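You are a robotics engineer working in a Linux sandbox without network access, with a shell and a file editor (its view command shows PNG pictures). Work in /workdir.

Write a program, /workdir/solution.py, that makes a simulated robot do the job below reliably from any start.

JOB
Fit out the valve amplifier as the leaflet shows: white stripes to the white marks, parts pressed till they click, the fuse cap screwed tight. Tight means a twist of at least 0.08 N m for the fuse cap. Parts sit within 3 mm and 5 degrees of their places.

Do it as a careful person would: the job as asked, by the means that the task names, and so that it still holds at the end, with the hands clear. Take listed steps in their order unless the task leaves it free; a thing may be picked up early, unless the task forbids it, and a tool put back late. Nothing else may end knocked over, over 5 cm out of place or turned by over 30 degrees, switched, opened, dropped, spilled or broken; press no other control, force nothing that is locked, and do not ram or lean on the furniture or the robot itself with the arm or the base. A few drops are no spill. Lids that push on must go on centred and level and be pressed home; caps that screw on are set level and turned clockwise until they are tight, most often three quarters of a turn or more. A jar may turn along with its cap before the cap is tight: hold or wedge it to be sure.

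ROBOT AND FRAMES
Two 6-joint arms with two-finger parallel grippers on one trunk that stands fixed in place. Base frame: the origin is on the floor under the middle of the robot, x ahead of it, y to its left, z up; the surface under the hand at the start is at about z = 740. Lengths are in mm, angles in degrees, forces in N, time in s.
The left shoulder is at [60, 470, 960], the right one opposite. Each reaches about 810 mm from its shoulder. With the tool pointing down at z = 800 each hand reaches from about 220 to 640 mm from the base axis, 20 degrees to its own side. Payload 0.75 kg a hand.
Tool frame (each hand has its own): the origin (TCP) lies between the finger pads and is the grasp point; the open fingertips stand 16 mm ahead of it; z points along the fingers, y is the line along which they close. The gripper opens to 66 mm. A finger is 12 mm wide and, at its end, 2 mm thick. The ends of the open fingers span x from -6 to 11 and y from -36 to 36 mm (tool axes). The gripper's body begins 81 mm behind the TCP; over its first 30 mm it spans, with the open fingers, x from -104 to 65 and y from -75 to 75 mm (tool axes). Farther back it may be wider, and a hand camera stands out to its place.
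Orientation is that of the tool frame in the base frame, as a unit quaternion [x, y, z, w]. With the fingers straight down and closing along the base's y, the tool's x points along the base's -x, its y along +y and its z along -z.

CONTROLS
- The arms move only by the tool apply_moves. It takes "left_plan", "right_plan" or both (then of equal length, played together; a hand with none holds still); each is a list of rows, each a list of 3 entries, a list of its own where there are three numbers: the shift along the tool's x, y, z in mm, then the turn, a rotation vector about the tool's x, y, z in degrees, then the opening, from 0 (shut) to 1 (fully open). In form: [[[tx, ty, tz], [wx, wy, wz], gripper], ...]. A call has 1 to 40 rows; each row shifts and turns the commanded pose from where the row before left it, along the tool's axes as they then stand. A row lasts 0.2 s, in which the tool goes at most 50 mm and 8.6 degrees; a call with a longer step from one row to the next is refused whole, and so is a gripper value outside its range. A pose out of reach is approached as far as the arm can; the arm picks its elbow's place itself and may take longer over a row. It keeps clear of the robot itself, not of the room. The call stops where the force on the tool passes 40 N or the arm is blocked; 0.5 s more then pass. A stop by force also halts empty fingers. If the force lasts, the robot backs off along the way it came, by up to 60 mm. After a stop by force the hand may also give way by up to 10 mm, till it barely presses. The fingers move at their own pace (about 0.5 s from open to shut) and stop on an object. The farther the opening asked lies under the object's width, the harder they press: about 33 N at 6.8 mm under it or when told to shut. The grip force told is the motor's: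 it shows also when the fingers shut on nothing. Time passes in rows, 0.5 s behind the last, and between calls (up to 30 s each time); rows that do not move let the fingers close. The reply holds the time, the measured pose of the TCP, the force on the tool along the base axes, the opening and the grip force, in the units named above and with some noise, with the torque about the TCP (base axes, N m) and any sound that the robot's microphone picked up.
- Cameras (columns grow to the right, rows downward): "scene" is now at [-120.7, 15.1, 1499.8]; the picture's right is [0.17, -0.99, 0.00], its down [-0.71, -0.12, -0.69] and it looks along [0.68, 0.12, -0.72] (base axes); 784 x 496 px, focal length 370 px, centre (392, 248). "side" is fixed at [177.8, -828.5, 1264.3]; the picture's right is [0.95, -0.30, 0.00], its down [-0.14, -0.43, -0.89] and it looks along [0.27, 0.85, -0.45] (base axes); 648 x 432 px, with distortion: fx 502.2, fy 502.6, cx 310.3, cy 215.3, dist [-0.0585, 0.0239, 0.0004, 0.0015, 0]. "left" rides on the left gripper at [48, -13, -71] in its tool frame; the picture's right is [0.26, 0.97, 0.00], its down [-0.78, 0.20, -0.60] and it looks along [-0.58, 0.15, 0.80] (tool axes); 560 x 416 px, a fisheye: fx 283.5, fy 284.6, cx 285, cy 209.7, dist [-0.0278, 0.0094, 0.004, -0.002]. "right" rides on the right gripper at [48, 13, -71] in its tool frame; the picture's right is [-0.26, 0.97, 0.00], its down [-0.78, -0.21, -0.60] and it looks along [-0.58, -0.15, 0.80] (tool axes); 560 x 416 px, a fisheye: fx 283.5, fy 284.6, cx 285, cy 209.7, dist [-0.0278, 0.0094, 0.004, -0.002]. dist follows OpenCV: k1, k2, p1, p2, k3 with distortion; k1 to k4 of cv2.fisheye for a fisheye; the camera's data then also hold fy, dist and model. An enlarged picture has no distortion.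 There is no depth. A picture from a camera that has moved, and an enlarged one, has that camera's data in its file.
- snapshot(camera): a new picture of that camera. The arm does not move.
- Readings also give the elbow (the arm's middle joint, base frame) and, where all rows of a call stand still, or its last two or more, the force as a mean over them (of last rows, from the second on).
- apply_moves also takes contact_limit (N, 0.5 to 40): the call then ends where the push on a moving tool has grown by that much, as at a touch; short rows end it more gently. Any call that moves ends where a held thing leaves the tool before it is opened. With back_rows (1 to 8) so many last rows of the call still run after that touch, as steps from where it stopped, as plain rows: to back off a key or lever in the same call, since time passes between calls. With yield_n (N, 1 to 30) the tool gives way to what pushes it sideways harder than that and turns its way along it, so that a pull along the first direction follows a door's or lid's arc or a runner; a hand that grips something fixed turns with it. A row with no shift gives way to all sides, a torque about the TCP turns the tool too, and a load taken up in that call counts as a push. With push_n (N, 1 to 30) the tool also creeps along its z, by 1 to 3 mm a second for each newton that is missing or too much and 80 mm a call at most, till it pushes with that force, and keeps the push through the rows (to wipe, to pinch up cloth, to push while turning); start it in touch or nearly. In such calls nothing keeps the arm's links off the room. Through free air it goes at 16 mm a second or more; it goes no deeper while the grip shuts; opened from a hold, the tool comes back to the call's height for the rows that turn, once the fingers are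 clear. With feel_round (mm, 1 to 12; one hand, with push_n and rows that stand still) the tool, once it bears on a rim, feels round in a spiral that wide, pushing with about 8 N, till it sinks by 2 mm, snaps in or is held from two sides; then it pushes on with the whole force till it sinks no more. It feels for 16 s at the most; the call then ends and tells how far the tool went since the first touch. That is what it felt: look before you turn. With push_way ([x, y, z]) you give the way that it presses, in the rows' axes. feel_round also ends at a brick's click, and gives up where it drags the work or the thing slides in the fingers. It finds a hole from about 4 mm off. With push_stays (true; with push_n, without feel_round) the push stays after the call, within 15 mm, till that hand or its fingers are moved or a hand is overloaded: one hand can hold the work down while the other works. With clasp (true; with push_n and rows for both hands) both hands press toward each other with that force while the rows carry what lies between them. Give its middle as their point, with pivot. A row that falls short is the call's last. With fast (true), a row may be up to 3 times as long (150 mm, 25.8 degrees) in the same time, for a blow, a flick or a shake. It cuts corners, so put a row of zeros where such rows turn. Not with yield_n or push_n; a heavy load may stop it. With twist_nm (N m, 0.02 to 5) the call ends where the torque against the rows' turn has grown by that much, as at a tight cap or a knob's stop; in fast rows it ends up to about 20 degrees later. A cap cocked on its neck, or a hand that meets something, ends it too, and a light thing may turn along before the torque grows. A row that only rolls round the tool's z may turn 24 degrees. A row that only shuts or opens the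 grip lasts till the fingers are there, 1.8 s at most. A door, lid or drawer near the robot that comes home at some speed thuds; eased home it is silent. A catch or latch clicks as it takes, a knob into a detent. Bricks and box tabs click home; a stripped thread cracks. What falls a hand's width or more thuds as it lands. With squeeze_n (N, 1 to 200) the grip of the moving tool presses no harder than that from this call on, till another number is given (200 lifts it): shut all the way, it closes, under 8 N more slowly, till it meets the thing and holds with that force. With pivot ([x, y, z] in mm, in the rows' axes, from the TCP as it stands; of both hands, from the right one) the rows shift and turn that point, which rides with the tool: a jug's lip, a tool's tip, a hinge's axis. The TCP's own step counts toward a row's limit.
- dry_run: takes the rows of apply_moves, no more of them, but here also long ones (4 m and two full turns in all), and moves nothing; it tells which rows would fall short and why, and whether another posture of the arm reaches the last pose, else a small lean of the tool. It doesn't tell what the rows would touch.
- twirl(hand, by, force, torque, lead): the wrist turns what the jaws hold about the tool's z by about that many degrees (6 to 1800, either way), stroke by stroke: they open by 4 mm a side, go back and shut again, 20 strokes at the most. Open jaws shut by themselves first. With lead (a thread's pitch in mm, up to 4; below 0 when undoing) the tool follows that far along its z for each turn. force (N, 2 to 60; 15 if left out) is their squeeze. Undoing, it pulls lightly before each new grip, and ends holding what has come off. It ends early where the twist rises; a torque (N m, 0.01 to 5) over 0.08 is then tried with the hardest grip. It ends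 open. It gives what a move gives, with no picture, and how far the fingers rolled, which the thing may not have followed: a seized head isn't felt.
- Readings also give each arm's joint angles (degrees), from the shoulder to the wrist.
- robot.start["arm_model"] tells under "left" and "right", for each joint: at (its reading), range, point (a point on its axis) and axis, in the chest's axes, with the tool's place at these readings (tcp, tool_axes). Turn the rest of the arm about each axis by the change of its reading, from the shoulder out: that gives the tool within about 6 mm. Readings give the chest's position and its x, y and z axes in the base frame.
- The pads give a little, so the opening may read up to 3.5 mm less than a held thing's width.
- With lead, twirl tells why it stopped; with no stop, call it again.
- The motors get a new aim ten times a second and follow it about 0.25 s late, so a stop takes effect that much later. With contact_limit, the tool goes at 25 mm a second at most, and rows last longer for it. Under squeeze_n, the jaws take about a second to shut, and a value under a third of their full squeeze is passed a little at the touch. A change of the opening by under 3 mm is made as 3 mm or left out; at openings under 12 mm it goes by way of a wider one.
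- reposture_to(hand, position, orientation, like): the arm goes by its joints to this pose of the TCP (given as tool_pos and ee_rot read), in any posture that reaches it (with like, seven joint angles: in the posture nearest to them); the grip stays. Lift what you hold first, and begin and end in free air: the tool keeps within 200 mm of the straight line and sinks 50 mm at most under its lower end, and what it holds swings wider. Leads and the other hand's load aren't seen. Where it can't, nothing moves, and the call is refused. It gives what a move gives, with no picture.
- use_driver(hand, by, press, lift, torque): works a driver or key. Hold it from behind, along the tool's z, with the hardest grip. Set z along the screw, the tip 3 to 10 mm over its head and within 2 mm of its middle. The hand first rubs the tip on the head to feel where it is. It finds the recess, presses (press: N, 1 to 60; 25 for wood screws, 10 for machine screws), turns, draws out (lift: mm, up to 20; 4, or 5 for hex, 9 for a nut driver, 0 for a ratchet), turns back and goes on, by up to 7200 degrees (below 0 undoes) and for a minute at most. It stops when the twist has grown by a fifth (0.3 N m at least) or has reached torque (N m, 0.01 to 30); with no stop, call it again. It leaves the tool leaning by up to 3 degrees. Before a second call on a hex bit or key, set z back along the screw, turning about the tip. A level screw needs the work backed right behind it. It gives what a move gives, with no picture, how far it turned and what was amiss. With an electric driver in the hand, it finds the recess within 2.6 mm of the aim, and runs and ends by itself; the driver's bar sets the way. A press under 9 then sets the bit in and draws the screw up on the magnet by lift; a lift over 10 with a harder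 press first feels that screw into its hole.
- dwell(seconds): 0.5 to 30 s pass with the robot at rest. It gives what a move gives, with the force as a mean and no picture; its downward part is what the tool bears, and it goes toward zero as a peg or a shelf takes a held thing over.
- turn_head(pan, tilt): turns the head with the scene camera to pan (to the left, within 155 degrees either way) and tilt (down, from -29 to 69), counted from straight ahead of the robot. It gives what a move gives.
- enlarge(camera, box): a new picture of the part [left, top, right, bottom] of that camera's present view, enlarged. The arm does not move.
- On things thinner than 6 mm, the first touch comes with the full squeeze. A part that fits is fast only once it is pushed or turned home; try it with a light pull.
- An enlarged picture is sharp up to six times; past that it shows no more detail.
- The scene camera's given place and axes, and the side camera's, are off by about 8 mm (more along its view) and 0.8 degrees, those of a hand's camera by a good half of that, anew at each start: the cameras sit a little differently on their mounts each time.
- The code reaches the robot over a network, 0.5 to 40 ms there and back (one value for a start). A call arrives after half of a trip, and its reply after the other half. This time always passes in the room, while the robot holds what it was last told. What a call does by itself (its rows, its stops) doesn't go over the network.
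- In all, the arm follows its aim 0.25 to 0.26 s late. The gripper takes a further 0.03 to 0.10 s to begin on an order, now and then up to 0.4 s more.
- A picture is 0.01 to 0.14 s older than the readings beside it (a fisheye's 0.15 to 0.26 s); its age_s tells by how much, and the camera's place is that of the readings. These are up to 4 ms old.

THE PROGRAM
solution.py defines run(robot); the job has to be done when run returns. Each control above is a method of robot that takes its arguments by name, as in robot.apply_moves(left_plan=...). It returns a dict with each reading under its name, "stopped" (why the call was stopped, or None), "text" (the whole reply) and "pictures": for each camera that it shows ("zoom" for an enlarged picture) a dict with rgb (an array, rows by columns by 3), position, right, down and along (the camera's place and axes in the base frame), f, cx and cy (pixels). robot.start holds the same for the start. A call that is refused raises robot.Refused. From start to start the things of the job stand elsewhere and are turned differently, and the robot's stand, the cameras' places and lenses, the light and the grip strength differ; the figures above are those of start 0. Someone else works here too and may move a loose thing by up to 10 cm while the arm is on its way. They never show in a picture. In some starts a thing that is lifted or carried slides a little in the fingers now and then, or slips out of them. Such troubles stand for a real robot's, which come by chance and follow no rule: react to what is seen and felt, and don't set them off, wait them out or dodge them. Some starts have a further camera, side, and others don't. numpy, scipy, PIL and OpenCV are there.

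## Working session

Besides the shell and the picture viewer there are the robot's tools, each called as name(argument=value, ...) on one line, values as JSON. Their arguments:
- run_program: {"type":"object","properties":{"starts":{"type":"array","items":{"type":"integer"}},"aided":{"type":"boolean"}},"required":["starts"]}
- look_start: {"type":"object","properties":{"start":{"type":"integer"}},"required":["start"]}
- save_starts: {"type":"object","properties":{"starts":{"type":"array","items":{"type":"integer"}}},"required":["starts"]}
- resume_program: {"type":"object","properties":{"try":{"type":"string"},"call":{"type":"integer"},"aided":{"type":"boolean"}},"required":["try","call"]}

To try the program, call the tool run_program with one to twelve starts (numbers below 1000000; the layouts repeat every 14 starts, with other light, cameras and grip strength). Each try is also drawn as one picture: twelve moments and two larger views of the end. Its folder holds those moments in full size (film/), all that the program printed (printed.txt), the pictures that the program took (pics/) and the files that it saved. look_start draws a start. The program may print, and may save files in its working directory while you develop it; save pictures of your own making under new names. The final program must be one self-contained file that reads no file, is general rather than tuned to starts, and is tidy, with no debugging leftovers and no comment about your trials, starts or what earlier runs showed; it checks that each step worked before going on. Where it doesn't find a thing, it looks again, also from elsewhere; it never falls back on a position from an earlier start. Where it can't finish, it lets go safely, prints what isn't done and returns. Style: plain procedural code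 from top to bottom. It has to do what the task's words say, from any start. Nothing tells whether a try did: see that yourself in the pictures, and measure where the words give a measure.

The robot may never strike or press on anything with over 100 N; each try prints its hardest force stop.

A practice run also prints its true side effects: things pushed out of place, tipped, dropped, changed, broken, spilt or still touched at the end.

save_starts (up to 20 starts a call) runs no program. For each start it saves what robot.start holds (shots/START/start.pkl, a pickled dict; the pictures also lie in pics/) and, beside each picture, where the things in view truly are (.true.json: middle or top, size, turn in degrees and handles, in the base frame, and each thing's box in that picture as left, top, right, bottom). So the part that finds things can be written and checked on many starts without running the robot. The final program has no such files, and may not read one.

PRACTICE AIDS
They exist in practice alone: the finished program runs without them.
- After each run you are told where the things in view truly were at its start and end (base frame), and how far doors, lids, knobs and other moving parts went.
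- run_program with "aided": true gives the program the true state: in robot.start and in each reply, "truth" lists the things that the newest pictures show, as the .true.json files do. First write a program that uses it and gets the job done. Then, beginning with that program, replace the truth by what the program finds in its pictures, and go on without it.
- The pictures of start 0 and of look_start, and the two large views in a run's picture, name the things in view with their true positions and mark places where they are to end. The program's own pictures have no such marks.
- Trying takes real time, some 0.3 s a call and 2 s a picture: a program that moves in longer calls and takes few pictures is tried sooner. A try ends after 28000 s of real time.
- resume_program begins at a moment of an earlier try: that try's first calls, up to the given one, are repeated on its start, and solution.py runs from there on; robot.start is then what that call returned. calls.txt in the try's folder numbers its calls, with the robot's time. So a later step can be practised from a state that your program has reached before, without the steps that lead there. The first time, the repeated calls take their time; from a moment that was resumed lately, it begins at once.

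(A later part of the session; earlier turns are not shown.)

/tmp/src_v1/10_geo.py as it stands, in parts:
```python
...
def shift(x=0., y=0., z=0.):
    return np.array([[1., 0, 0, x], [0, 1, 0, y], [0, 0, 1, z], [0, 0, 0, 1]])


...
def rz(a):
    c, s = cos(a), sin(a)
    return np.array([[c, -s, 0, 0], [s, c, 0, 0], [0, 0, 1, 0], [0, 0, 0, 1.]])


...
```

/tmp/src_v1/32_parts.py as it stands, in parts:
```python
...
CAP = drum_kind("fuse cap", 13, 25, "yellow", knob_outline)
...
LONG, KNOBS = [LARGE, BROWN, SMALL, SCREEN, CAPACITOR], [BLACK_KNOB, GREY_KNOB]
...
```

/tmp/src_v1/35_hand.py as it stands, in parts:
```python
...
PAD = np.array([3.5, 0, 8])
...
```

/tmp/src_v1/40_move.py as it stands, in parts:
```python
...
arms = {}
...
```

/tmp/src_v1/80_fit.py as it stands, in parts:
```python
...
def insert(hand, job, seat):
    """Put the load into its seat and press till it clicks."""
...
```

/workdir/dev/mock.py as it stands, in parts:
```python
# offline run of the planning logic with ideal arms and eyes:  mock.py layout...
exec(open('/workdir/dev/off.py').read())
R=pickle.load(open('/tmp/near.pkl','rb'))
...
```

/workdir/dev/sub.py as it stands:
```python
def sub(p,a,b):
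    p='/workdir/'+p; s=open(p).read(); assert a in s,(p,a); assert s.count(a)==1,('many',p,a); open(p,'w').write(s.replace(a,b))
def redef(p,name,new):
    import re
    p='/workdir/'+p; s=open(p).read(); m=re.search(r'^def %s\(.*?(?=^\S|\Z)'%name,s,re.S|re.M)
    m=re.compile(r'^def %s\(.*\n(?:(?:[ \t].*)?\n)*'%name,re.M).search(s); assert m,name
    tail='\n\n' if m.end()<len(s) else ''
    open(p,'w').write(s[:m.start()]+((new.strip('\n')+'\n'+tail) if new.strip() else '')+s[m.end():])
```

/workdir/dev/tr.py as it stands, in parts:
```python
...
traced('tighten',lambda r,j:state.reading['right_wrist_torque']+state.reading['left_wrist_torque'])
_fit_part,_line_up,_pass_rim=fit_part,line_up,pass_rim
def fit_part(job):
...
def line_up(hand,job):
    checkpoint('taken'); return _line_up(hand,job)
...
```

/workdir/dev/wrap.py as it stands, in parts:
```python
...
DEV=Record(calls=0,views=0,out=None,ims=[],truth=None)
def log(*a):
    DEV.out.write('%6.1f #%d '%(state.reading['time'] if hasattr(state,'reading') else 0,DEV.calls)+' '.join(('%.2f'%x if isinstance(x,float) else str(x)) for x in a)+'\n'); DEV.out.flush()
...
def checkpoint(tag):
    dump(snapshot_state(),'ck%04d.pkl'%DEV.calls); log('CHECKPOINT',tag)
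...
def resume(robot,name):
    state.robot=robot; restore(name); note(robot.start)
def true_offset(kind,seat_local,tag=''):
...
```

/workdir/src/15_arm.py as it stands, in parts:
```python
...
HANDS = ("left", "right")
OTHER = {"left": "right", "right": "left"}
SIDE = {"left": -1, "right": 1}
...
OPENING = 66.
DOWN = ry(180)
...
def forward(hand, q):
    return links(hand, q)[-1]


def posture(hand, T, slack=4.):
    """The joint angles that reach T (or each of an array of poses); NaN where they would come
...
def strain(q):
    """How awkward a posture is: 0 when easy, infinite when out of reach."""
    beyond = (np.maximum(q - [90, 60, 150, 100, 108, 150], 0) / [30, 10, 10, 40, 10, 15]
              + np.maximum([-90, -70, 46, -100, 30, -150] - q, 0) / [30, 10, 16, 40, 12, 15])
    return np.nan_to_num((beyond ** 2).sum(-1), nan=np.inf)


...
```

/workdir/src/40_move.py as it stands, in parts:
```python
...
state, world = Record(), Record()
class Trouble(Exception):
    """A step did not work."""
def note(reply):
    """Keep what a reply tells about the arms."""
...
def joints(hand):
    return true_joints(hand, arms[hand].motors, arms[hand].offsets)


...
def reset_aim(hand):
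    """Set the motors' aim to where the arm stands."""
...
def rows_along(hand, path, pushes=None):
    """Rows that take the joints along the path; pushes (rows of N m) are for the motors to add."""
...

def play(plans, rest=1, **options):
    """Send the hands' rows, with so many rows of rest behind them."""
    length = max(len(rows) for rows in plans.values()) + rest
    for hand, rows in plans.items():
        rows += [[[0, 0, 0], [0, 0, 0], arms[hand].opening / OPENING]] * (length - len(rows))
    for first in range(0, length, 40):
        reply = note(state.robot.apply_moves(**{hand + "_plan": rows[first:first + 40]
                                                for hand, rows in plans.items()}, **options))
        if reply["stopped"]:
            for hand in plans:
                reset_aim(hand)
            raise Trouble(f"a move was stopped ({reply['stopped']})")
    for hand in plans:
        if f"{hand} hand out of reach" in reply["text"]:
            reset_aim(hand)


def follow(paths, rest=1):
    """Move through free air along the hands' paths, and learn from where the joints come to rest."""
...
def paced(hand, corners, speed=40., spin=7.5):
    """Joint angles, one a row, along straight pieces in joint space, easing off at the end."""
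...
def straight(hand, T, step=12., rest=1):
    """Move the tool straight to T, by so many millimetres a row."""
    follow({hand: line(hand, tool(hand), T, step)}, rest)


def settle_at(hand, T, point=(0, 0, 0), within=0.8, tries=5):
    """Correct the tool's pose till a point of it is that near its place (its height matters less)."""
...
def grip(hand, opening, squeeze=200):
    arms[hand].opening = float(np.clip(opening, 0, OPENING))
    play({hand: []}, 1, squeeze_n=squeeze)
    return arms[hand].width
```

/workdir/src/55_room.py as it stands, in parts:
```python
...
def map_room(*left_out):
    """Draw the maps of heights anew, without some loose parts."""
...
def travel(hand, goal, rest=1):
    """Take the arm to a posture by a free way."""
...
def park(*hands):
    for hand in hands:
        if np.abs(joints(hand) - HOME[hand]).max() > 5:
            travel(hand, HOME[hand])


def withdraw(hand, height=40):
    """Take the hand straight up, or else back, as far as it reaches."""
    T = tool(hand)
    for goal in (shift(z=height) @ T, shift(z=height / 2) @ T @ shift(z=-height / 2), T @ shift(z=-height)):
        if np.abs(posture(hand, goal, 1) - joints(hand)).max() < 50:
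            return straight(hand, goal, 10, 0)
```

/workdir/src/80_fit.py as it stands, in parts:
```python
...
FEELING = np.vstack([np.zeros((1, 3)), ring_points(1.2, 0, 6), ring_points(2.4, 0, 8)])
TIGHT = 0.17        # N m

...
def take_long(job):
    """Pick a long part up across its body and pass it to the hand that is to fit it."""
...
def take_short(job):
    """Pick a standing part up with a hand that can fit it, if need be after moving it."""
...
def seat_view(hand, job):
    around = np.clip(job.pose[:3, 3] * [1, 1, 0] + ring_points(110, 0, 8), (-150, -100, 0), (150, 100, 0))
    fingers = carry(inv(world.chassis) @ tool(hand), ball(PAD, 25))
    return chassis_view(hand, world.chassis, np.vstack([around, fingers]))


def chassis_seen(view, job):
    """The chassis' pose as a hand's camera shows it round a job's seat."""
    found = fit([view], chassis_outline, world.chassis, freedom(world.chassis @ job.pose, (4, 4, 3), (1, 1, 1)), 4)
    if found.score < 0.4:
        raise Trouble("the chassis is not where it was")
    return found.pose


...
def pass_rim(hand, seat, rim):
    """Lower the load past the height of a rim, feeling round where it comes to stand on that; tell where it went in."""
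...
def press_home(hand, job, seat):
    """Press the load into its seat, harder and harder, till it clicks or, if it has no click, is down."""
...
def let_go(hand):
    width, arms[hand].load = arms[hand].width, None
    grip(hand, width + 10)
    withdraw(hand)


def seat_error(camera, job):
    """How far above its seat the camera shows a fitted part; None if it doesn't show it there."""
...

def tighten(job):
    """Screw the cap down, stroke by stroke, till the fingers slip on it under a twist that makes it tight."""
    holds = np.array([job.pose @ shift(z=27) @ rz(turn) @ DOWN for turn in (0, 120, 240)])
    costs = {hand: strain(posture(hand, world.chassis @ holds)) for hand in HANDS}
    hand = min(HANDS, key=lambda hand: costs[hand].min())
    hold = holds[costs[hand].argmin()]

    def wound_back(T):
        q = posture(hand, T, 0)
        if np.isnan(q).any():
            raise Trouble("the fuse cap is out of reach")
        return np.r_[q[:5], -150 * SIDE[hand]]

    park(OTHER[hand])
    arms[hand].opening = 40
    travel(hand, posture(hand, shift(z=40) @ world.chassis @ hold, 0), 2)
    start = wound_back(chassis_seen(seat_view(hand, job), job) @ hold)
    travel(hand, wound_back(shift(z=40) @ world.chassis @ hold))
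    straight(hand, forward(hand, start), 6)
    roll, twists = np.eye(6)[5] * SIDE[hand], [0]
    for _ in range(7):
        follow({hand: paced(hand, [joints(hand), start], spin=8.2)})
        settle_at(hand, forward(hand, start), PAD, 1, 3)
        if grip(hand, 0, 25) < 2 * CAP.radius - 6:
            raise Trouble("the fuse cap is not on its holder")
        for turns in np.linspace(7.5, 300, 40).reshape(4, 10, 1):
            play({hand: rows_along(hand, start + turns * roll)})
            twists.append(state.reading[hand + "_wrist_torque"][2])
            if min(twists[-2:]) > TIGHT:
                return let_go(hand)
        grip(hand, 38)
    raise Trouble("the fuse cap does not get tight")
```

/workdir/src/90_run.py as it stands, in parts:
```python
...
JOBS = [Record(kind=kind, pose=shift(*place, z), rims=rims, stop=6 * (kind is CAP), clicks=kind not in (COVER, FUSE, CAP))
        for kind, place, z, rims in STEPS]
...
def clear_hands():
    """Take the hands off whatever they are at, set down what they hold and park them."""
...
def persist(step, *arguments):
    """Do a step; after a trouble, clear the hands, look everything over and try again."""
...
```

```bash
cd /workdir; cat src/20_fit.py src/50_find.py src/70_slide.py
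```

```text
# ---------------------------------------------------------------------------------------------
# Fitting outline models to pictures
# An outline is an array of rows: point (3), tangent (3), a vector towards the brighter side (3;
# zero where either side may be brighter) and a weight.
# ---------------------------------------------------------------------------------------------
def view_of(picture, camera):
    """A picture without distortion, made ready for fitting; camera is its pose."""
    rgb = cv2.GaussianBlur(np.asarray(picture["rgb"], np.float32), (0, 0), 0.9)
    light = np.log(rgb + 20)
    slopes = [cv2.Sobel(light, cv2.CV_32F, dx, 1 - dx, scale=1 / 8) for dx in (1, 0)]
    grain = np.percentile(np.abs(slopes[0]), 40)
    return Record(raw=picture["rgb"], rgb=rgb, slopes=slopes, camera=camera, f=picture["f"], size=np.array(rgb.shape[1::-1]),
                  centre=np.array([picture["cx"], picture["cy"]]) - 0.5, faint=0.012 + 4 * grain,
                  maps={}, covers=[], free=np.ones(rgb.shape[:2], np.float32))


def project(view, points):
    q = carry(inv(view.camera), points)
    return view.f * q[..., :2] / np.maximum(q[..., 2:], 1) + view.centre


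def sight(view, pixel):
    pixel = np.asarray(pixel, float)
    flat = (pixel - view.centre) / view.f
    return unit(np.concatenate([flat, np.ones(flat.shape[:-1] + (1,))], -1)) @ view.camera[:3, :3].T


def on_level(view, pixel, z):
    ray = sight(view, pixel)
    return view.camera[:3, 3] + ray * ((z - view.camera[2, 3]) / ray[..., 2:])


def inside(view, pixels, border=3):
    return ((pixels >= border) & (pixels < view.size - border)).all(-1)


def sample(image, pixels):
    pixels = np.asarray(pixels, np.float32)
    grid = pixels.reshape(len(pixels), -1, 2)
    values = cv2.remap(image, grid, None, cv2.INTER_LINEAR, borderMode=cv2.BORDER_REPLICATE)
    return values.reshape(pixels.shape[:-1] + image.shape[2:])


def line_edge(a, b, bright=(0, 0, 0), weight=1., step=3.):
    a, b = np.asarray(a, float), np.asarray(b, float)
    count = max(1, round(norm(b - a) / step))
    rows = np.tile(np.r_[a, unit(b - a), bright, weight], (count, 1))
    rows[:, :3] += np.outer((np.arange(count) + 0.5) / count, b - a)
    return rows


def round_edge(centre, radius, outside=0, upward=0, weight=1., step=3.):
    """A level circle; outside and upward (1, 0 or -1) tell which side of it is brighter."""
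    count = max(8, round(2 * np.pi * radius / step))
    out = ring_points(1, 0, count)
    return np.column_stack([centre + radius * out, np.cross(Z, out), outside * out + upward * Z,
                            np.full(count, weight)])


def flank_edges(eye, centre, low, high, outside=0, weight=1., step=3.):
    """The two outlines of an upright cone's flank between low and high, each (radius, z)."""
    (r0, z0), (r1, z1) = low, high
    to_eye = eye - [centre[0], centre[1], z0]
    share = (r0 + to_eye[2] * (r1 - r0) / (z1 - z0)) / max(norm(to_eye[:2]), 1e-6)
    if abs(share) >= 0.98:
        return np.zeros((0, 10))
    rows = []
    for side in (-1, 1):
        a = heading(to_eye) + side * np.degrees(np.arccos(share))
        out = np.array([cos(a), sin(a), 0])
        rows.append(line_edge(np.r_[centre[:2], z0] + r0 * out, np.r_[centre[:2], z1] + r1 * out,
                              outside * out, weight, step))
    return np.vstack(rows)


def trace(view, outline, T, twists):
    """The outline's visible points in the picture, with their normals and how the twists move them."""
    eye = view.camera[:3, 3]
    rows = outline(carry(inv(T), eye))
    points = carry(T, rows[:, :3])
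    pixels = project(view, points)
    seen = inside(view, pixels) & ((points - eye) @ view.camera[:3, 2] > 15)
    seen[seen] = ~hidden(points[seen], eye, view.covers, 0.8)
    if view.free is not None and len(rows):
        seen &= sample(view.free, pixels) > 0.5
    rows, points, pixels = rows[seen], points[seen], pixels[seen]
    tangent = project(view, points + 0.1 * rows[:, 3:6] @ T[:3, :3].T) - pixels
    normal = unit(tangent) @ [[0, 1], [-1, 0]]
    side = ((project(view, points + 0.1 * rows[:, 6:9] @ T[:3, :3].T) - pixels) * normal).sum(1)
    signed = np.abs(side) > 1e-3
    normal[signed & (side < 0)] *= -1
    moved = points + 0.01 * (twists[:, None, :3] + np.cross(twists[:, None, 3:], points))
    flow = (project(view, moved) - pixels) / 0.01
    squeezed = norm(tangent, axis=1) * norm(points - eye, axis=1) / (0.1 * view.f)
    return Record(pixels=pixels, normal=normal, signed=signed, flow=flow, rows=rows,
                  weight=rows[:, 9] * np.clip(squeezed, 0.1, 1))


def edge_strength(view, across, lengthwise, signed):
    """0 to 1: how clearly the colour steps across an edge, given the slopes across and along it."""
    step = np.where(signed, 1.4 * across @ np.float32([0.25, 0.55, 0.2]), norm(across, axis=-1) / 1.6)
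    step = np.maximum(step - 0.6 * norm(lengthwise, axis=-1), 0)
    return step, step ** 2 / (step ** 2 + view.faint ** 2)


def edge_maps(view, cell):
    """Edge strength in cells of so many pixels, for 12 signed and 6 unsigned directions."""
    if cell not in view.maps:
        if "fine" not in view.maps:
            gx, gy = view.slopes
            luminance = np.float32([0.25, 0.55, 0.2]) * 1.4
            view.maps["fine"] = fine = [None] * 18
            for k in range(6):
                c, s = np.float32(cos(30 * k)), np.float32(sin(30 * k))
                across, lengthwise = gx * c + gy * s, gy * c - gx * s
                spoil = 0.45 * np.sqrt(cv2.transform(lengthwise ** 2, np.ones((1, 3))))
                step = cv2.transform(across, luminance[None])
                colour = np.sqrt(cv2.transform(across ** 2, np.ones((1, 3)))) / 1.6
                for index, value in ((k, step), (k + 6, -step), (k + 12, colour)):
                    value = np.maximum(value - spoil, 0) ** 2
                    fine[index] = value / (value + np.float32(view.faint ** 2))
        maps = []
        for fine in view.maps["fine"]:
            near = cv2.dilate(cv2.blur(fine, (2, 2)), np.ones((cell + 1, cell + 1), np.uint8))
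            near = cv2.blur(near, (cell + 1, cell + 1))[cell // 2::cell, cell // 2::cell]
            maps.append(np.pad(near - 0.6 * cv2.blur(near, (9, 9)), 1))
        view.maps[cell] = np.array(maps)
    return view.maps[cell]


def edge_layers(traced):
    direction = np.round(atan2(traced.normal[:, 1], traced.normal[:, 0]) / 30).astype(int)
    return np.where(traced.signed, direction % 12, 12 + direction % 6)


def rough_scores(view, traced, offsets, cell):
    """How well the traced outline lies on edges for each row of offsets (amounts of its twists)."""
    maps = edge_maps(view, cell)
    pixels = traced.pixels + np.tensordot(offsets, traced.flow, 1)
    cells = np.clip((pixels / cell + 1).astype(int), 0, np.array(maps.shape[:0:-1]) - 1)
    return maps[edge_layers(traced), cells[..., 1], cells[..., 0]] @ traced.weight


def rough_guesses(views, outline, T, twists, count):
    """The likeliest poses on a grid over the twists' range, as amounts of the twists."""
    traces = [trace(view, outline, T, twists) for view in views]
    flow = np.concatenate([t.flow.reshape(len(twists), -1) for t in traces], 1)
    if flow.shape[1] < 20:
        return [np.zeros(len(twists))]
    modes, spans, _ = np.linalg.svd(flow / np.sqrt(flow.shape[1] / 2), full_matrices=False)
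    for cell in (3, 4, 6, 8, 12, 16, 24):
        steps = np.floor(2.6 * spans / cell + 0.3).astype(int)
        if np.prod(2. * steps + 1) < 20000:
            break
    grid = np.array(list(itertools.product(*[np.arange(-n, n + 1) for n in steps])))
    offsets = grid * cell / np.maximum(spans, 1e-6) @ modes.T
    near = norm(offsets, axis=1) < 3.2
    grid, offsets = grid[near], offsets[near]
    total = sum(t.weight.sum() for t in traces)
    score = sum(rough_scores(v, t, offsets, cell) for v, t in zip(views, traces)) / total
    score -= 0.004 * (offsets ** 2).sum(1)
    guesses = []
    for _ in range(count):
        best = score.argmax()
        if score[best] > -9:
            guesses.append((offsets[best], cell))
        score[np.abs(grid - grid[best]).max(1) <= 1] = -10
    return guesses


def edge_candidates(view, traced, reach):
    """For each point, the offsets along its normal of the four clearest edges, and their strengths."""
    n = traced.normal[:, None, None]
    t = n @ [[0, 1], [-1, 0]]
    offsets = np.arange(-reach - 1, reach + 2.)
    pixels = traced.pixels[:, None, None] + offsets[:, None, None] * n + np.array([-1.5, 0, 1.5])[:, None] * t
    gx, gy = (sample(slope, pixels).mean(2) for slope in view.slopes)
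    step, strength = edge_strength(view, gx * n[..., 0] + gy * n[..., 1], gx * t[..., 0] + gy * t[..., 1],
                                   traced.signed[:, None])
    left, middle, right = step[:, :-2], step[:, 1:-1], step[:, 2:]
    peak = np.where((middle > left) & (middle >= right), strength[:, 1:-1], 0)
    exact = offsets[1:-1] + np.clip(0.5 * (right - left) / np.maximum(2 * middle - left - right, 1e-9), -0.5, 0.5)
    order = np.argsort(-peak * (1 - 0.3 * np.abs(exact) / reach), axis=1)[:, :4]
    return np.take_along_axis(exact, order, 1), np.take_along_axis(peak, order, 1)


def settle(views, outline, T0, twists, amounts, blur, sharp):
    """Pull the outline onto the nearest edges, ever more narrowly."""
    found = Record(pose=screw(amounts @ twists) @ T0, score=0., support=0., amounts=amounts,
                   spread=np.eye(len(twists)))
    for width in [w for w in (8, 5, 3, 2) if sharp < w <= blur] + [sharp, sharp]:
        traces = [(v, trace(v, outline, found.pose, twists)) for v in views]
        traces = [(v, t) for v, t in traces if len(t.weight)]
        if sum(len(t.weight) for _, t in traces) < 8:
            return found
        candidates = [edge_candidates(v, t, int(2.5 * width + 2)) for v, t in traces]
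        offset, strength = (np.vstack([c[i] for c in candidates]) for i in (0, 1))
        slope = np.vstack([np.einsum("kni,ni->nk", t.flow, t.normal) for _, t in traces])
        weight = np.concatenate([t.weight for _, t in traces])
        change = np.zeros(len(twists))
        for _ in range(4):
            belief = strength * np.exp(-0.5 * ((offset - (slope @ change)[:, None]) / width) ** 2)
            share = belief / (belief.sum(1, keepdims=True) + 0.15) * weight[:, None] / (3 * width ** 2)
            information = (slope.T * share.sum(1)) @ slope + np.eye(len(twists))
            change = np.linalg.solve(information, slope.T @ (share * offset).sum(1) - found.amounts)
        amounts = found.amounts + change
        support = belief.max(1) @ weight
        found = Record(pose=screw(amounts @ twists) @ T0, score=support / weight.sum(), support=support,
                       amounts=amounts, spread=np.linalg.inv(information))
    return found


def fit(views, outline, T, twists, tries=3, sharp=1.2):
    """The pose near T, within the twists' range, at which the outline best matches the pictures."""
    starts = [(np.zeros(len(twists)), 3)]
    if tries:
        starts += [g for g in rough_guesses(views, outline, T, twists, tries) if isinstance(g, tuple)]
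    results = [settle(views, outline, T, twists, amounts, max(cell, 3), sharp) for amounts, cell in starts]
    return max(results, key=lambda r: r.support * (1 - 0.006 * r.amounts @ r.amounts))



# ---------------------------------------------------------------------------------------------
# Finding the parts
# ---------------------------------------------------------------------------------------------
def plan_view(views, low, high, scale=4 / 3):
    """Pictures taken from one place, joined and redrawn as a camera there sees the table that looks
    straight down; low and high are the corners (x, y) and scale the pixels to a millimetre."""
    eye = views[0].camera[:3, 3]
    size = np.round((np.array(high) - low) * scale).astype(int)
    picture = {"f": scale * (eye[2] - LYING), "cx": (eye[0] - low[0]) * scale, "cy": (high[1] - eye[1]) * scale}
    grid = np.stack(np.meshgrid(low[0] + (np.arange(size[0]) + 0.5) / scale,
                                high[1] - (np.arange(size[1]) + 0.5) / scale, [LYING]), -1)[:, :, 0]
    total, weights = np.zeros(grid.shape, np.float32), np.zeros(grid.shape[:2], np.float32)
    for view in views:
        pixels = project(view, grid)
        weight = np.clip(np.minimum(pixels, view.size - pixels).min(-1) / 20, 1e-4, 1)
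        total += sample(view.raw, pixels) * weight[..., None]
        weights += weight
    plan = view_of({**picture, "rgb": total / weights[..., None]}, frame(eye) @ rx(180))
    plan.free = (weights > 0.05).astype(np.float32)
    cover_up(plan, views[0].covers)
    return plan


def cover_up(plan, solids):
    """Leave the solids' places in a plan view, with their edges, out of the search."""
    for solid in solids:
        if (solid.points[:, 2] < plan.camera[2, 3] - 20).all():
            corners = cv2.convexHull(np.round(project(plan, solid.points)).astype(np.int32))
            cv2.fillConvexPoly(plan.free, corners, 0)
            cv2.polylines(plan.free, [corners], True, 0, 4)


def soft(value, zero, one):
    return np.clip((value - zero) / (one - zero), 0, 1)


def disc(radius):
    return cv2.getStructuringElement(cv2.MORPH_ELLIPSE, (2 * radius + 1, 2 * radius + 1))


def colours(view):
    """For each colour that the parts have, how much (0 to 1) each pixel is of it."""
    if "colours" not in view.maps:
        r, g, b = np.log(view.rgb + 8).transpose(2, 0, 1)
        light = view.rgb.mean(2) / np.percentile(view.rgb[::4, ::4].mean(2), 60)
        green, blue = soft(g - np.maximum(r, b), 0.06, 0.2), soft(b - np.maximum(r, g), 0.25, 0.5)
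        plain = soft(np.maximum(np.maximum(r, g), b) - np.minimum(np.minimum(r, g), b), 0.45, 0.28)
        grey = plain * (1 - green)
        smooth = cv2.GaussianBlur(g, (0, 0), 2)
        shaded = soft(np.hypot(*np.gradient(smooth)), 0.002, 0.007)
        view.maps["colours"] = {
            "blue": blue, "yellow": soft(np.minimum(r, g) - b, 0.6, 0.9) * soft(r - g, 0.55, 0.4),
            "rust": soft(r - g, 0.35, 0.6) * soft(g - b, 0, 0.18), "dark": soft(light, 0.68, 0.45) * grey,
            "grey": grey * soft(light, 0.4, 0.6), "glass": plain * soft(light, 1, 0.8) * soft(light, 0.25, 0.4),
            "shaded": cv2.blur(shaded, (5, 5)), "pale": grey * soft(light, 1.2, 1.45), "green": green,
            "mark": cv2.dilate(soft(cv2.morphologyEx(b, cv2.MORPH_TOPHAT, disc(3)), 0.15, 0.35) * plain, disc(9))}
    return view.maps["colours"]


def paint_points(kind, T, eye):
    """For each of the part's colours, points in its middle that should show it."""
    across = unit(np.cross(T[:3, 2], eye - T[:3, 3]))
    return [(colour, np.array([T[:3, 3] + z * T[:3, 2] + s * half * across
                               for z in np.linspace(z0, z1, 5) for s in (-1, 0, 1)]))
            for colour, z0, z1, half in kind.paint]


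def paint_score(plan, kind, T):
    score = 1
    for colour, points in paint_points(kind, T, plan.camera[:3, 3]):
        pixels = project(plan, points)
        seen = inside(plan, pixels) * sample(plan.free, pixels)
        score *= 0.1 + 0.9 * (sample(colours(plan)[colour], pixels) @ seen) / max(seen.sum(), 5)
    return score ** (1 / len(kind.paint))


def resting(kind, stance, x, y, yaw):
    """The pose of a part whose middle is over x, y."""
    if stance == "lying":
        return shift(x, y, MAT + 0.95 * kind.radius) @ rz(yaw) @ ry(90) @ shift(z=-kind.height / 2)
    return shift(x, y, MAT + 1.15 * kind.pins) @ rz(yaw)


def slid_sum(layers, cells, weights, rows, columns, border):
    """The weighted sum of the layers' values at the cells, for every shift in rows and columns."""
    total = np.zeros((len(rows), len(columns)), np.float32)
    for layer, (i, j), weight in zip(layers, np.clip(cells, -border, border) + border, weights):
        total += weight * layer[rows[0] + j:rows[-1] + 1 + j, columns[0] + i:columns[-1] + 1 + i]
    return total


def rough_places(plan, kind, stance, count, cell=4, border=60):
    """The likeliest poses of a part in a plan view, by sliding its outline and colours over it."""
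    eye = plan.camera[:3, 3]
    shrink = lambda image: np.pad(cv2.blur(image, (cell, cell))[cell // 2::cell, cell // 2::cell], border)
    free = shrink(plan.free)
    edges = np.pad(edge_maps(plan, cell), [(0, 0)] + [(border - 1, border - 1)] * 2) * free + 0.1 * (1 - free)
    paints = {colour: shrink(colours(plan)[colour] * plan.free) for colour, *_ in kind.paint}
    height, width = np.array(edges.shape[1:]) - 2 * border
    blocks = lambda n: np.array_split(np.arange(n), int(n * cell / (0.22 * plan.f)) + 1)
    yaws = range(0, 360, 10) if stance == "lying" else range(0, 180, 10) if kind is COVER else [0]
    score = np.zeros((len(yaws), height, width), np.float32)
    whole = Record(**{**vars(plan), "free": None, "size": plan.size + 2000, "centre": plan.centre + 1000})
    level = carry(resting(kind, stance, 0, 0, 0), Z * kind.height / 2)[2]
    for rows, columns in itertools.product(blocks(height), blocks(width)):
        pixel = np.array([columns.mean(), rows.mean()]) * cell + cell // 2
        around = np.s_[rows[0] + border - 15:rows[-1] + border + 15, columns[0] + border - 15:columns[-1] + border + 15]
        if any((layer[around] > 0.4).sum() < 3 for layer in paints.values()):
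            continue
        for k, yaw in enumerate(yaws):
            T = resting(kind, stance, *on_level(plan, pixel, level)[:2], yaw)
            to_cells = lambda pixels: np.round((pixels - pixel) / cell).astype(int)
            traced = trace(whole, kind.outline, T, np.zeros((1, 6)))
            edge = slid_sum([edges[i] for i in edge_layers(traced)], to_cells(traced.pixels - 1000),
                            traced.weight / traced.weight.sum(), rows, columns, border)
            for colour, points in paint_points(kind, T, eye):
                edge = edge * (0.1 + slid_sum([paints[colour]] * 15, to_cells(project(plan, points)), [0.06] * 15,
                                              rows, columns, border)) ** (1 / len(kind.paint))
            score[k, rows[0]:rows[-1] + 1, columns[0]:columns[-1] + 1] = edge
    places = []
    for _ in range(count):
        k, j, i = np.unravel_index(score.argmax(), score.shape)
        if score[k, j, i] > 0.02:
            x, y, _ = on_level(plan, np.array([i, j]) * cell + cell // 2, level)
            places.append(resting(kind, stance, x, y, yaws[k]))
        score[np.arange(k - 3, k + 4) % len(yaws), max(j - 4, 0):j + 5, max(i - 4, 0):i + 5] = -1
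    return places


def middle_of(kind, T):
    return carry(T, Z * kind.height / 2)


def leeway(kind, stance, T, slide, rise, swing=7):
    """How a part at rest may differ from the pose T."""
    middle = middle_of(kind, T)
    if stance == "lying":
        return freedom(frame(middle) @ rz(heading(T[:3, 2])), (slide, slide, rise), (0, 6, swing))
    lean = 5 if kind.pins or kind is FUSE else 0
    return freedom(frame(middle), (slide, slide, rise), (lean, lean, swing * (kind is COVER)))


def floor_under(point):
    return MAT if any((np.abs(carry(inv(T), point)[:2]) < (160, 140)).all() for T in world.trays) else TABLE


def matched(plan, kind, stance, T, tries=0):
    """The part as it fits the plan view near T, with a score of 0 to 1."""
    eye = plan.camera[:3, 3]
    ray = middle_of(kind, T) - eye
    T = shift(*ray * (floor_under(middle_of(kind, T)) - MAT) / ray[2]) @ T
    found = fit([plan], kind.outline, T, leeway(kind, stance, T, 4, 2.5 if stance == "lying" else 1.2), tries)
    whole = kind.outline(carry(inv(found.pose), eye))[:, 9].sum()
    score = min(found.score, found.support / (0.6 * whole)) * paint_score(plan, kind, found.pose)
    return Record(kind=kind, stance=stance, pose=found.pose, score=score)


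def solids_of(part):
    return placed(part.pose, part.kind.solids)


def overlaps(part, others):
    axis = carry(part.pose, np.outer(np.linspace(0.15, 0.85, 6) * part.kind.height, Z))
    return any(depth_outside(solids_of(other)[0], axis).min() < 0.3 * part.kind.radius for other in others)


def candidates(plan, kind, count):
    """Parts of a kind that the plan view may show, the likeliest first."""
    found = []
    for stance in ("lying", "standing") if kind in LONG else ("standing",):
        places = rough_places(plan, kind, stance, count)
        if stance == "standing" and kind.pins:
            places = [T for T in places if norm(world.stands[0][:, :2] - T[:2, 3], axis=1).min() < 25]
        if kind is FUSE:
            places = [resting(kind, stance, *world.stands[1][0, :2], 0)]
        quick = sorted([(matched(plan, kind, stance, T), T) for T in places], key=lambda pair: -pair[0].score)
        found += [part for part, _ in quick]
        found += [matched(plan, kind, stance, T, 4) for part, T in quick[:count // 2] if part.score > 0.1]
    return sorted(found, key=lambda part: -part.score)


def find_trays(plan):
    """The two trays and their ring stands."""
    mat = cv2.morphologyEx((colours(plan)["green"] > 0.5).astype(np.uint8), cv2.MORPH_OPEN, disc(9))
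    points = on_level(plan, np.argwhere(mat)[::7, ::-1], MAT)
    world.trays, world.stands, world.tray_solids = [], [], []
    for side, stands in ((1, STANDS), (-1, FUSE_STAND)):
        own = points[side * (points[:, 1] - world.chassis[1, 3]) > 0, :2]
        if len(own) < 500:
            raise Trouble("a tray is not in view")
        own = own[norm(own - np.median(own, axis=0), axis=1) < 260]
        (x, y), (length, width), turn = cv2.minAreaRect(own.astype(np.float32))
        edges = tray_edges(stands)
        guesses = [shift(x, y, MAT) @ rz(turn + 90 * (length < width) + flip) for flip in (0, 180)]
        found = [fit([plan], lambda eye: edges, T, freedom(T, (6, 6, 0), (0, 0, 2))) for T in guesses]
        T = max(found, key=lambda f: f.support).pose
        world.trays.append(T)
        world.stands.append(carry(T, [(x, y, 0) for x, y, *_ in stands]))
        solids = placed(T, TRAY_SOLIDS + [drum(r, 0, h, (x, y)) for x, y, r, _, h in stands])
        world.tray_solids += solids
        cover_up(plan, solids[1:5] + solids[5:] * (stands is STANDS))


def find_parts(plan, wanted):
    """The loose parts (so many of each kind) in a plan view."""
    parts = []
    for kind in SEARCH_ORDER:
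        own = []
        for part in candidates(plan, kind, 6 + 3 * wanted.count(kind)) if kind in wanted else []:
            taken = parts + own + [other for other in world.refuted if other.kind is kind]
            if len(own) < wanted.count(kind) and part.score > 0.2 and not overlaps(part, taken):
                own.append(part)
        cover_up(plan, [solids_of(part)[0] for part in own])
        parts += own
    return parts


# ---------------------------------------------------------------------------------------------
# Drawing the chassis up to where the hands can work on it from above
# ---------------------------------------------------------------------------------------------
HANDLES = ([((x, y), max(height - 4.5, 11.5), 2 * radius, range(0, 360, 15)) for x, y, radius, height, _ in SOCKETS]
           + [(TRANSFORMER, 26, 50, (90, 270)), (FUSE_HOLDER, 14, 18, range(0, 360, 15))])   # place, height, width, turns


def chassis_goal():
    """Square to the table's front edge, between the trays, with the fuse holder right under a hand."""
    yaw = heading(world.chassis[:3, 0])
    yaw += np.clip(90 * round(yaw / 90) - yaw, -15, 15)
    corners = carry(rz(yaw), FOOTPRINT)
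    left, right = (carry(T, TRAY_SOLIDS[0].points)[:, 1] for T in world.trays)
    low, high = right.max() + 16 - corners[:, 1].min(), left.min() - 16 - corners[:, 1].max()
    places = [shift(242 - corners[:, 0].min(), y, DECK) @ rz(yaw)
              for y in np.linspace(min(low, (low + high) / 2), max(high, (low + high) / 2), 30)]
    reach = lambda T: min(norm(carry(T, (*FUSE_HOLDER, 0))[:2] - SHOULDER[hand][:2]) for hand in HANDS)
    return min(places, key=lambda T: abs(T[1, 3] - 25) + 5 * max(reach(T) - 583, 0))


def handle_options(hand, goal):
    """For each of the chassis' stout features, a hand's best grasps for sliding it to the goal."""
    pull, options = unit(goal[:3, 3] - world.chassis[:3, 3]), []
    for place, height, width, turns in HANDLES:
        rows, holds = grasps([height], range(-56, 57, 8), turns)
        holds = shift(*place) @ holds
        poses = world.chassis @ holds
        cost = (pose_costs(hand, poses, width + 12, [backed(40), lambda T: between(world.chassis, goal, 0.5) @ holds])
                + strain(posture(hand, goal @ holds)) + (rows[:, 1] / 45) ** 2 + 2 * (1 - (poses[:, :3, 1] @ pull) ** 2))
        options += [Record(hold=holds[i], cost=cost[i], width=width, point=carry(poses[i], PAD))
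                    for i in np.argsort(cost)[:12:2] if cost[i] < 20]
    return options


def choose_handles(goal):
    """Two grasps, well apart, that share the pull about evenly."""
    pull, pairs = unit(goal[:3, 3] - world.chassis[:3, 3]), []
    for a, b in itertools.product(*(handle_options(hand, goal) for hand in HANDS)):
        span = b.point - a.point
        if norm(span) > 110:
            couple = np.cross((a.point + b.point) / 2 - world.chassis[:3, 3], pull)[2] / norm(span)
            pairs.append((a.cost + b.cost + 8 * abs(couple) + 400 / norm(span), a, b))
    for _, *pair in sorted(pairs, key=lambda entry: entry[0])[:150]:
        left, right = (posture(hand, world.chassis @ handle.hold) for hand, handle in zip(HANDS, pair))
        if gap(arm_points("left", left, OPENING), arm_solids("right", right, OPENING)) > 30:
            return dict(zip(HANDS, pair))
    return None


def drag(goal):
    """With both hands on the chassis, pull it along by as much force as it turns out to take."""
    start = world.chassis
    holds = {hand: shift(z=-3) @ inv(start) @ tool(hand) for hand in HANDS}
    widths = {hand: arms[hand].width for hand in HANDS}
    first = here = np.array([carry(tool(hand), PAD) for hand in HANDS])
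    pulls = np.array([4 * unit(goal[:3, 3] - start[:3, 3])] * 2)
    for _ in range(35):
        left = way_to_go(world.chassis, goal)
        if left < 8 or any(abs(arms[hand].width - widths[hand]) > 4 for hand in HANDS):
            break
        want, plans = between(world.chassis, goal, min(1, 22 / left)), {}
        for hand, pull in zip(HANDS, pulls):
            path = line(hand, world.chassis @ holds[hand], want @ holds[hand], 8)
            plans[hand] = rows_along(hand, path, [jacobian(hand, q, PAD)[:, :3] @ pull for q in path])
        play(plans, 0)
        wanted = carry(want @ inv(world.chassis), here)
        here = np.array([carry(tool(hand), PAD) for hand in HANDS])
        pulls += 0.11 * (wanted - here) * [1, 1, 0]
        pulls *= np.minimum(1, 24 / norm(pulls, axis=1))[:, None]
        turn = rz(heading(here[1] - here[0]) - heading(first[1] - first[0]))
        world.chassis = shift(*here.mean(0)[:2]) @ turn @ shift(*-first.mean(0)[:2]) @ start
    play({hand: rows_along(hand, line(hand, tool(hand), world.chassis @ holds[hand], 8)) for hand in HANDS})


def slide_chassis(goal):
    for _ in range(5):
        if way_to_go(world.chassis, goal) < 22:
            return
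        map_room()
        stops = (between(world.chassis, goal, share) for share in (1, 0.6, 0.3))
        stop, handles = next(((T, h) for T in stops for h in [choose_handles(T)] if h), (None, None))
        if not handles:
            raise Trouble("there is no hold on the chassis")
        for hand, handle in handles.items():
            arms[hand].opening = handle.width + 12
            travel(hand, posture(hand, world.chassis @ handle.hold @ shift(z=-40)))
            straight(hand, world.chassis @ handle.hold, 8)
            settle_at(hand, world.chassis @ handle.hold, PAD, 1.5)
        for hand in HANDS:
            grip(hand, 0)
        if all(arms[hand].width > handle.width - 6 for hand, handle in handles.items()):
            drag(stop)
        for hand, handle in handles.items():
            grip(hand, handle.width + 14)
        map_room()
        for hand in HANDS:
            withdraw(hand)
        park(*HANDS)
        check_chassis()
```

```bash
cd /workdir; cat > /tmp/e.py <<'EOF'
import sys; sys.path.insert(0,'/workdir/dev')
from sub import *
redef('src/80_fit.py','tighten','''
def tighten(job):
    """Screw the cap down, stroke by stroke, till two strokes running end at a twist that makes it tight."""
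    holds = np.array([job.pose @ shift(z=19) @ rz(-turn) @ DOWN @ shift(*-PAD) for turn in np.arange(0, 360, 7.5)])
    hand = min(HANDS, key=lambda hand: np.median(strain(posture(hand, world.chassis @ holds))))

    def stroke(chassis):
        path = posture(hand, chassis @ holds, 0)
        path = np.roll(path, -np.nan_to_num(np.abs(path[:, 5] + 146 * SIDE[hand]), nan=360).argmin(), 0)[:40]
        if np.isnan(path).any():
            raise Trouble("the fuse cap is out of reach")
        return path

    park(OTHER[hand])
    arms[hand].opening = 40
    travel(hand, stroke(shift(z=40) @ world.chassis)[0], 2)
    path, stops = stroke(chassis_seen(seat_view(hand, job), job)), 0
    start = forward(hand, path[0])
    straight(hand, start, 6)
    for _ in range(8):
        follow({hand: paced(hand, [joints(hand), path[0]], spin=8.2)})
        settle_at(hand, start, PAD, 1, 3)
        if grip(hand, 0, 28) < 2 * CAP.radius - 6:
            raise Trouble("the fuse cap is not on its holder")
        stops = stops + 1 if play({hand: rows_along(hand, path[1:])}, twist_nm=TIGHT) else 0
        grip(hand, 38)
        if stops == 2:
            return withdraw(hand)
    raise Trouble("the fuse cap does not get tight")
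''')
sub('src/80_fit.py','TIGHT = 0.17 ','TIGHT = 0.14 ')
redef('src/40_move.py','play','''
def play(plans, rest=1, **options):
    """Send the hands' rows, with so many rows of rest behind them; tell whether they ended at a twist."""
    length = max(len(rows) for rows in plans.values()) + rest
    for hand, rows in plans.items():
        rows += [[[0, 0, 0], [0, 0, 0], arms[hand].opening / OPENING]] * (length - len(rows))
    for first in range(0, length, 40):
        reply = note(state.robot.apply_moves(**{hand + "_plan": rows[first:first + 40]
                                                for hand, rows in plans.items()}, **options))
        for hand in plans:
            if reply["stopped"] or f"{hand} hand out of reach" in reply["text"]:
                reset_aim(hand)
        if reply["stopped"]:
            if "twist_nm" in options and "twist" in reply["stopped"]:
                return True
            raise Trouble(f"a move was stopped ({reply['stopped']})")
    return False
''')
redef('src/80_fit.py','fit_part','''
def seat_part(hand, job):
    seat = line_up(hand, job)
    state.heard = ""
    for rim in job.rims:
        seat = pass_rim(hand, seat, rim)
    home = press_home(hand, job, seat)
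    world.fitted.append(job)
    let_go(hand)
    map_room()
    seat_error(hand, job)
    return home


def fit_part(job):
    return seat_part(take_long(job) if job.kind in LONG else take_short(job), job)
''')
EOF
python /tmp/e.py; grep -n "out of reach" runs/0*/out.txt | head -5 | cut -c1-300
python - <<'EOF'
s=open('/workdir/dev/tr.py').read()
i=s.index("_fit_part,_line_up,_pass_rim")
s=s[:i]+'''_fit_part,_seat_part,_tighten,_play=fit_part,seat_part,tighten,play
def fit_part(job):
    log('======== JOB',JOBS.index(job),job.kind.name); checkpoint('job %d'%JOBS.index(job)); DEV.job=job
    return _fit_part(job)
def seat_part(hand,job):
    checkpoint('taken'); r=_seat_part(hand,job); true_offset(job.kind,job.pose,'END'); return r
def tighten(job):
    checkpoint('tighten'); r=_tighten(job); true_offset(job.kind,job.pose,'TIGHT'); return r
def play(plans,*a,**k):
    r=_play(plans,*a,**k)
    if 'twist_nm' in k: log('  stroke',r,[(arms[h].width,joints(h)[5].round(),state.reading[h+'_wrist_torque']) for h in plans])
    return r
_run=run
@session
def run(robot): _run(robot)
def go_on(ck,last=99,tight=False):
    @session
    def run(robot):
        resume(robot,'/workdir/runs/'+ck)
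        if tight: persist(tighten,JOBS[2])
        for job in JOBS[:last+1]:
            if job in world.fitted: continue
            held=[h for h in HANDS if arms[h].load]
            if held: seat_part(held[0],job)
            else: persist(fit_part,job)
            if job.kind is CAP: persist(tighten,job)
        clear_hands()
    return run
'''
open('/workdir/dev/tr.py','w').write(s)
EOF
cat > dev/go.sh <<'EOF'
#!/bin/bash
# go.sh RUNDIR CALL [extra args]
cd /workdir; printf "run=go_on('%s/ck%04d.pkl'%s)\n" $1 $2 "${3:+,$3}" > /tmp/go.py; sh dev/build.sh dev/tr.py /tmp/go.py
EOF
sh dev/go.sh 020_start13 163
```

```text
runs/015_start13/out.txt:48: 119.5 #62   TEXT apply_moves None left hand out of reach, approached as far as the arm can: row 1 (row 1: the arm can't take that pose from this posture; short by 0.0 mm and 4.0 degrees)
runs/020_start13/out.txt:40: 120.8 #63   TEXT apply_moves None left hand out of reach, approached as far as the arm can: row 1 (row 1: the arm can't take that pose from this posture; short by 0.0 mm and 3.0 degrees)
2414 solution.py
```

resume_program(try="020_start13", call=163, aided=true)

```text
start 13: the program ran to its end; ended at 536 s after 132 calls; force stops 0; side effects: amp fuse cap is still touched; picture: runs/021_start13/film.png
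truly, at the start (base frame, mm): amplifier chassis middle [541.0, 63.0, 789.0], turned 169.0 degrees; fuse middle [567.0, -198.0, 764.0], turned -92.0 degrees; transformer cover middle [559.0, -380.0, 776.0], turned -87.0 degrees; large valve middle [535.0, 383.0, 767.0], turned -5.0 degrees; large valve middle [579.0, 512.0, 768.0], turned 64.0 degrees; brown-based valve middle [588.0, 392.0, 762.0], turned -145.0 degrees; small valve middle [686.0, 171.0, 750.0], turned -89.0 degrees; small valve middle [731.0, 294.0, 750.0], turned -178.0 degrees; valve screen middle [460.0, 408.0, 766.0], turned -40.0 degrees; valve screen middle [349.0, 424.0, 758.0], turned -51.0 degrees; capacitor middle [611.0, -176.0, 763.0], turned -46.0 degrees; capacitor middle [598.0, -251.0, 763.0], turned -107.0 degrees; grey knob middle [367.0, -223.0, 749.0], turned -87.0 degrees; black knob middle [459.0, -329.0, 757.0], turned 129.0 degrees; grey knob middle [348.0, -330.0, 749.0], turned 166.0 degrees; fuse cap middle [544.0, -266.0, 760.0], turned 131.0 degrees
truly, at the end (base frame, mm): amplifier chassis middle [394.0, 29.0, 789.0], turned -178.0 degrees; fuse middle [277.0, -37.0, 804.0], turned 88.0 degrees; transformer cover middle [500.0, -20.0, 816.0], turned 1.0 degrees; large valve middle [535.0, 383.0, 767.0], turned -5.0 degrees; large valve middle [579.0, 512.0, 768.0], turned 64.0 degrees; brown-based valve middle [588.0, 392.0, 762.0], turned -145.0 degrees; small valve middle [686.0, 171.0, 750.0], turned -89.0 degrees; small valve middle [731.0, 294.0, 750.0], turned -178.0 degrees; valve screen middle [460.0, 408.0, 766.0], turned -40.0 degrees; valve screen middle [349.0, 424.0, 758.0], turned -51.0 degrees; capacitor middle [610.0, -173.0, 763.0], turned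 111.0 degrees; capacitor middle [596.0, -250.0, 763.0], turned 150.0 degrees; grey knob middle [367.0, -223.0, 749.0], turned -87.0 degrees; black knob middle [459.0, -328.0, 757.0], turned 129.0 degrees; grey knob middle [348.0, -330.0, 749.0], turned 166.0 degrees; fuse cap middle [278.0, -37.0, 813.0], turned -60.0 degrees
Trouble: a move was stopped (stopped in row 32 (left hand): the torque grew by the amount asked; the commanded pose is now the measured one).
Trouble: a move was stopped (stopped in row 3 (left hand): the torque grew by the amount asked; the commanded pose is now the measured one).
Trouble: a move was stopped (stopped in row 3 (left hand): the torque grew by the amount asked; the commanded pose is now the measured one).
Trouble: a move was stopped (stopped in row 3 (left hand): the torque grew by the amount asked; the commanded pose is now the measured one).
Trouble: a move was stopped (stopped in row 3 (left hand): the torque grew by the amount asked; the commanded pose is now the measured one).
Trouble: a move was stopped (stopped in row 3 (left hand): the torque grew by the amount asked; the commanded pose is now the measured one).
CRASH       ~~~~^^^^^^^^^^^^^^
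  File "solution.py", line 2411, in run
    if job.kind is CAP: persist(tighten,job)
                        ~~~~~~~^^^^^^^^^^^^^
  File "solution.py", line 2254, in persist
    raise Trouble("a step failed again and again")
<run_path>.Trouble: a step failed again and again
```

```bash
cd /workdir; grep -E "check_chassis \[|stroke|TEXT" runs/021_start13/out.txt | cut -c1-200; sed -i 's/if "twist_nm" in options and "twist" in reply\["stopped"\]:/if "torque grew" in reply["stopped"]:/' src/40_move.py; sh dev/go.sh 020_start13 163
```

```text
 310.8 #184   stroke False [(24.9, np.float64(-148.0), [-0.07, -0.21, -0.03])]
 332.6 #191   stroke False [(24.5, np.float64(-148.0), [0.26, 0.11, 0.07])]
 352.3 #196   stroke False [(24.4, np.float64(-148.0), [-0.11, -0.14, 0.06])]
 363.7 #201   TEXT apply_moves stopped in row 32 (left hand): the torque grew by the amount asked; the commanded pose is now the measured one stopped in row 32 (left hand): the torque grew by the amou
 383.1 #207 check_chassis [] (np.float64(0.2), array([ 392.7,   28.5,  788. ,   -0. ,   -0. , -178.2])) cpu 0.4
 406.4 #220   TEXT apply_moves stopped in row 3 (left hand): the torque grew by the amount asked; the commanded pose is now the measured one stopped in row 3 (left hand): the torque grew by the amount
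 416.0 #226 check_chassis [] (np.float64(0.1), array([ 392.8,   28.5,  788. ,   -0. ,   -0. , -178.2])) cpu 0.3
 438.6 #239   TEXT apply_moves stopped in row 3 (left hand): the torque grew by the amount asked; the commanded pose is now the measured one stopped in row 3 (left hand): the torque grew by the amount
 448.1 #245 check_chassis [] (np.float64(0.0), array([ 392.8,   28.5,  788. ,   -0. ,   -0. , -178.2])) cpu 0.4
 470.7 #257   TEXT apply_moves stopped in row 3 (left hand): the torque grew by the amount asked; the commanded pose is now the measured one stopped in row 3 (left hand): the torque grew by the amount
 479.9 #263 check_chassis [] (np.float64(0.0), array([ 392.8,   28.5,  788. ,   -0. ,   -0. , -178.2])) cpu 0.4
 501.4 #275   TEXT apply_moves stopped in row 3 (left hand): the torque grew by the amount asked; the commanded pose is now the measured one stopped in row 3 (left hand): the torque grew by the amount
 510.9 #281 check_chassis [] (np.float64(0.0), array([ 392.8,   28.5,  788. ,   -0. ,   -0. , -178.2])) cpu 0.4
 534.1 #294   TEXT apply_moves stopped in row 3 (left hand): the torque grew by the amount asked; the commanded pose is now the measured one stopped in row 3 (left hand): the torque grew by the amount
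2414 solution.py
```

resume_program(try="020_start13", call=163, aided=true)

```text
start 13: the program ran to its end; ended at 740 s after 238 calls; force stops 0; side effects: none; picture: runs/022_start13/film.png
truly, at the start (base frame, mm): amplifier chassis middle [541.0, 63.0, 789.0], turned 169.0 degrees; fuse middle [567.0, -198.0, 764.0], turned -92.0 degrees; transformer cover middle [559.0, -380.0, 776.0], turned -87.0 degrees; large valve middle [535.0, 383.0, 767.0], turned -5.0 degrees; large valve middle [579.0, 512.0, 768.0], turned 64.0 degrees; brown-based valve middle [588.0, 392.0, 762.0], turned -145.0 degrees; small valve middle [686.0, 171.0, 750.0], turned -89.0 degrees; small valve middle [731.0, 294.0, 750.0], turned -178.0 degrees; valve screen middle [460.0, 408.0, 766.0], turned -40.0 degrees; valve screen middle [349.0, 424.0, 758.0], turned -51.0 degrees; capacitor middle [611.0, -176.0, 763.0], turned -46.0 degrees; capacitor middle [598.0, -251.0, 763.0], turned -107.0 degrees; grey knob middle [367.0, -223.0, 749.0], turned -87.0 degrees; black knob middle [459.0, -329.0, 757.0], turned 129.0 degrees; grey knob middle [348.0, -330.0, 749.0], turned 166.0 degrees; fuse cap middle [544.0, -266.0, 760.0], turned 131.0 degrees
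truly, at the end (base frame, mm): amplifier chassis middle [394.0, 29.0, 789.0], turned -178.0 degrees; transformer cover middle [500.0, -20.0, 816.0], turned 1.0 degrees; large valve middle [535.0, 383.0, 767.0], turned -5.0 degrees; large valve middle [579.0, 512.0, 768.0], turned 64.0 degrees; brown-based valve middle [588.0, 392.0, 763.0], turned -145.0 degrees; small valve middle [498.0, 50.0, 824.0], turned -179.0 degrees; small valve middle [731.0, 294.0, 750.0], turned -178.0 degrees; valve screen middle [460.0, 408.0, 766.0], turned -40.0 degrees; valve screen middle [349.0, 424.0, 758.0], turned -51.0 degrees; capacitor middle [323.0, -35.0, 818.0], turned 47.0 degrees; capacitor middle [371.0, -34.0, 818.0], turned 166.0 degrees; grey knob middle [367.0, -223.0, 749.0], turned -87.0 degrees; black knob middle [459.0, -328.0, 757.0], turned 129.0 degrees; grey knob middle [348.0, -330.0, 749.0], turned 166.0 degrees; fuse cap middle [278.0, -37.0, 813.0], turned -43.0 degrees; valve board middle [560.0, 385.0, 752.0], turned -90.0 degrees
Trouble: a move was stopped (stopped in row 5 (right hand): the held thing left the tool; the commanded pose is now the measured one).
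Trouble: there is no grasp on the small valve.
Trouble: there is no grasp on the small valve.
Trouble: there is no grasp on the small valve.
Trouble: there is no grasp on the small valve.
Trouble: there is no grasp on the small valve.
Trouble: there is no grasp on the small valve.
CRASH ry: body(Proxy(robot))
         ~~~~^^^^^^^^^^^^^^
  File "solution.py", line 2410, in run
    else: persist(fit_part,job)
          ~~~~~~~^^^^^^^^^^^^^^
  File "solution.py", line 2254, in persist
    raise Trouble("a step failed again and again")
<run_path>.Trouble: a step failed again and again
```

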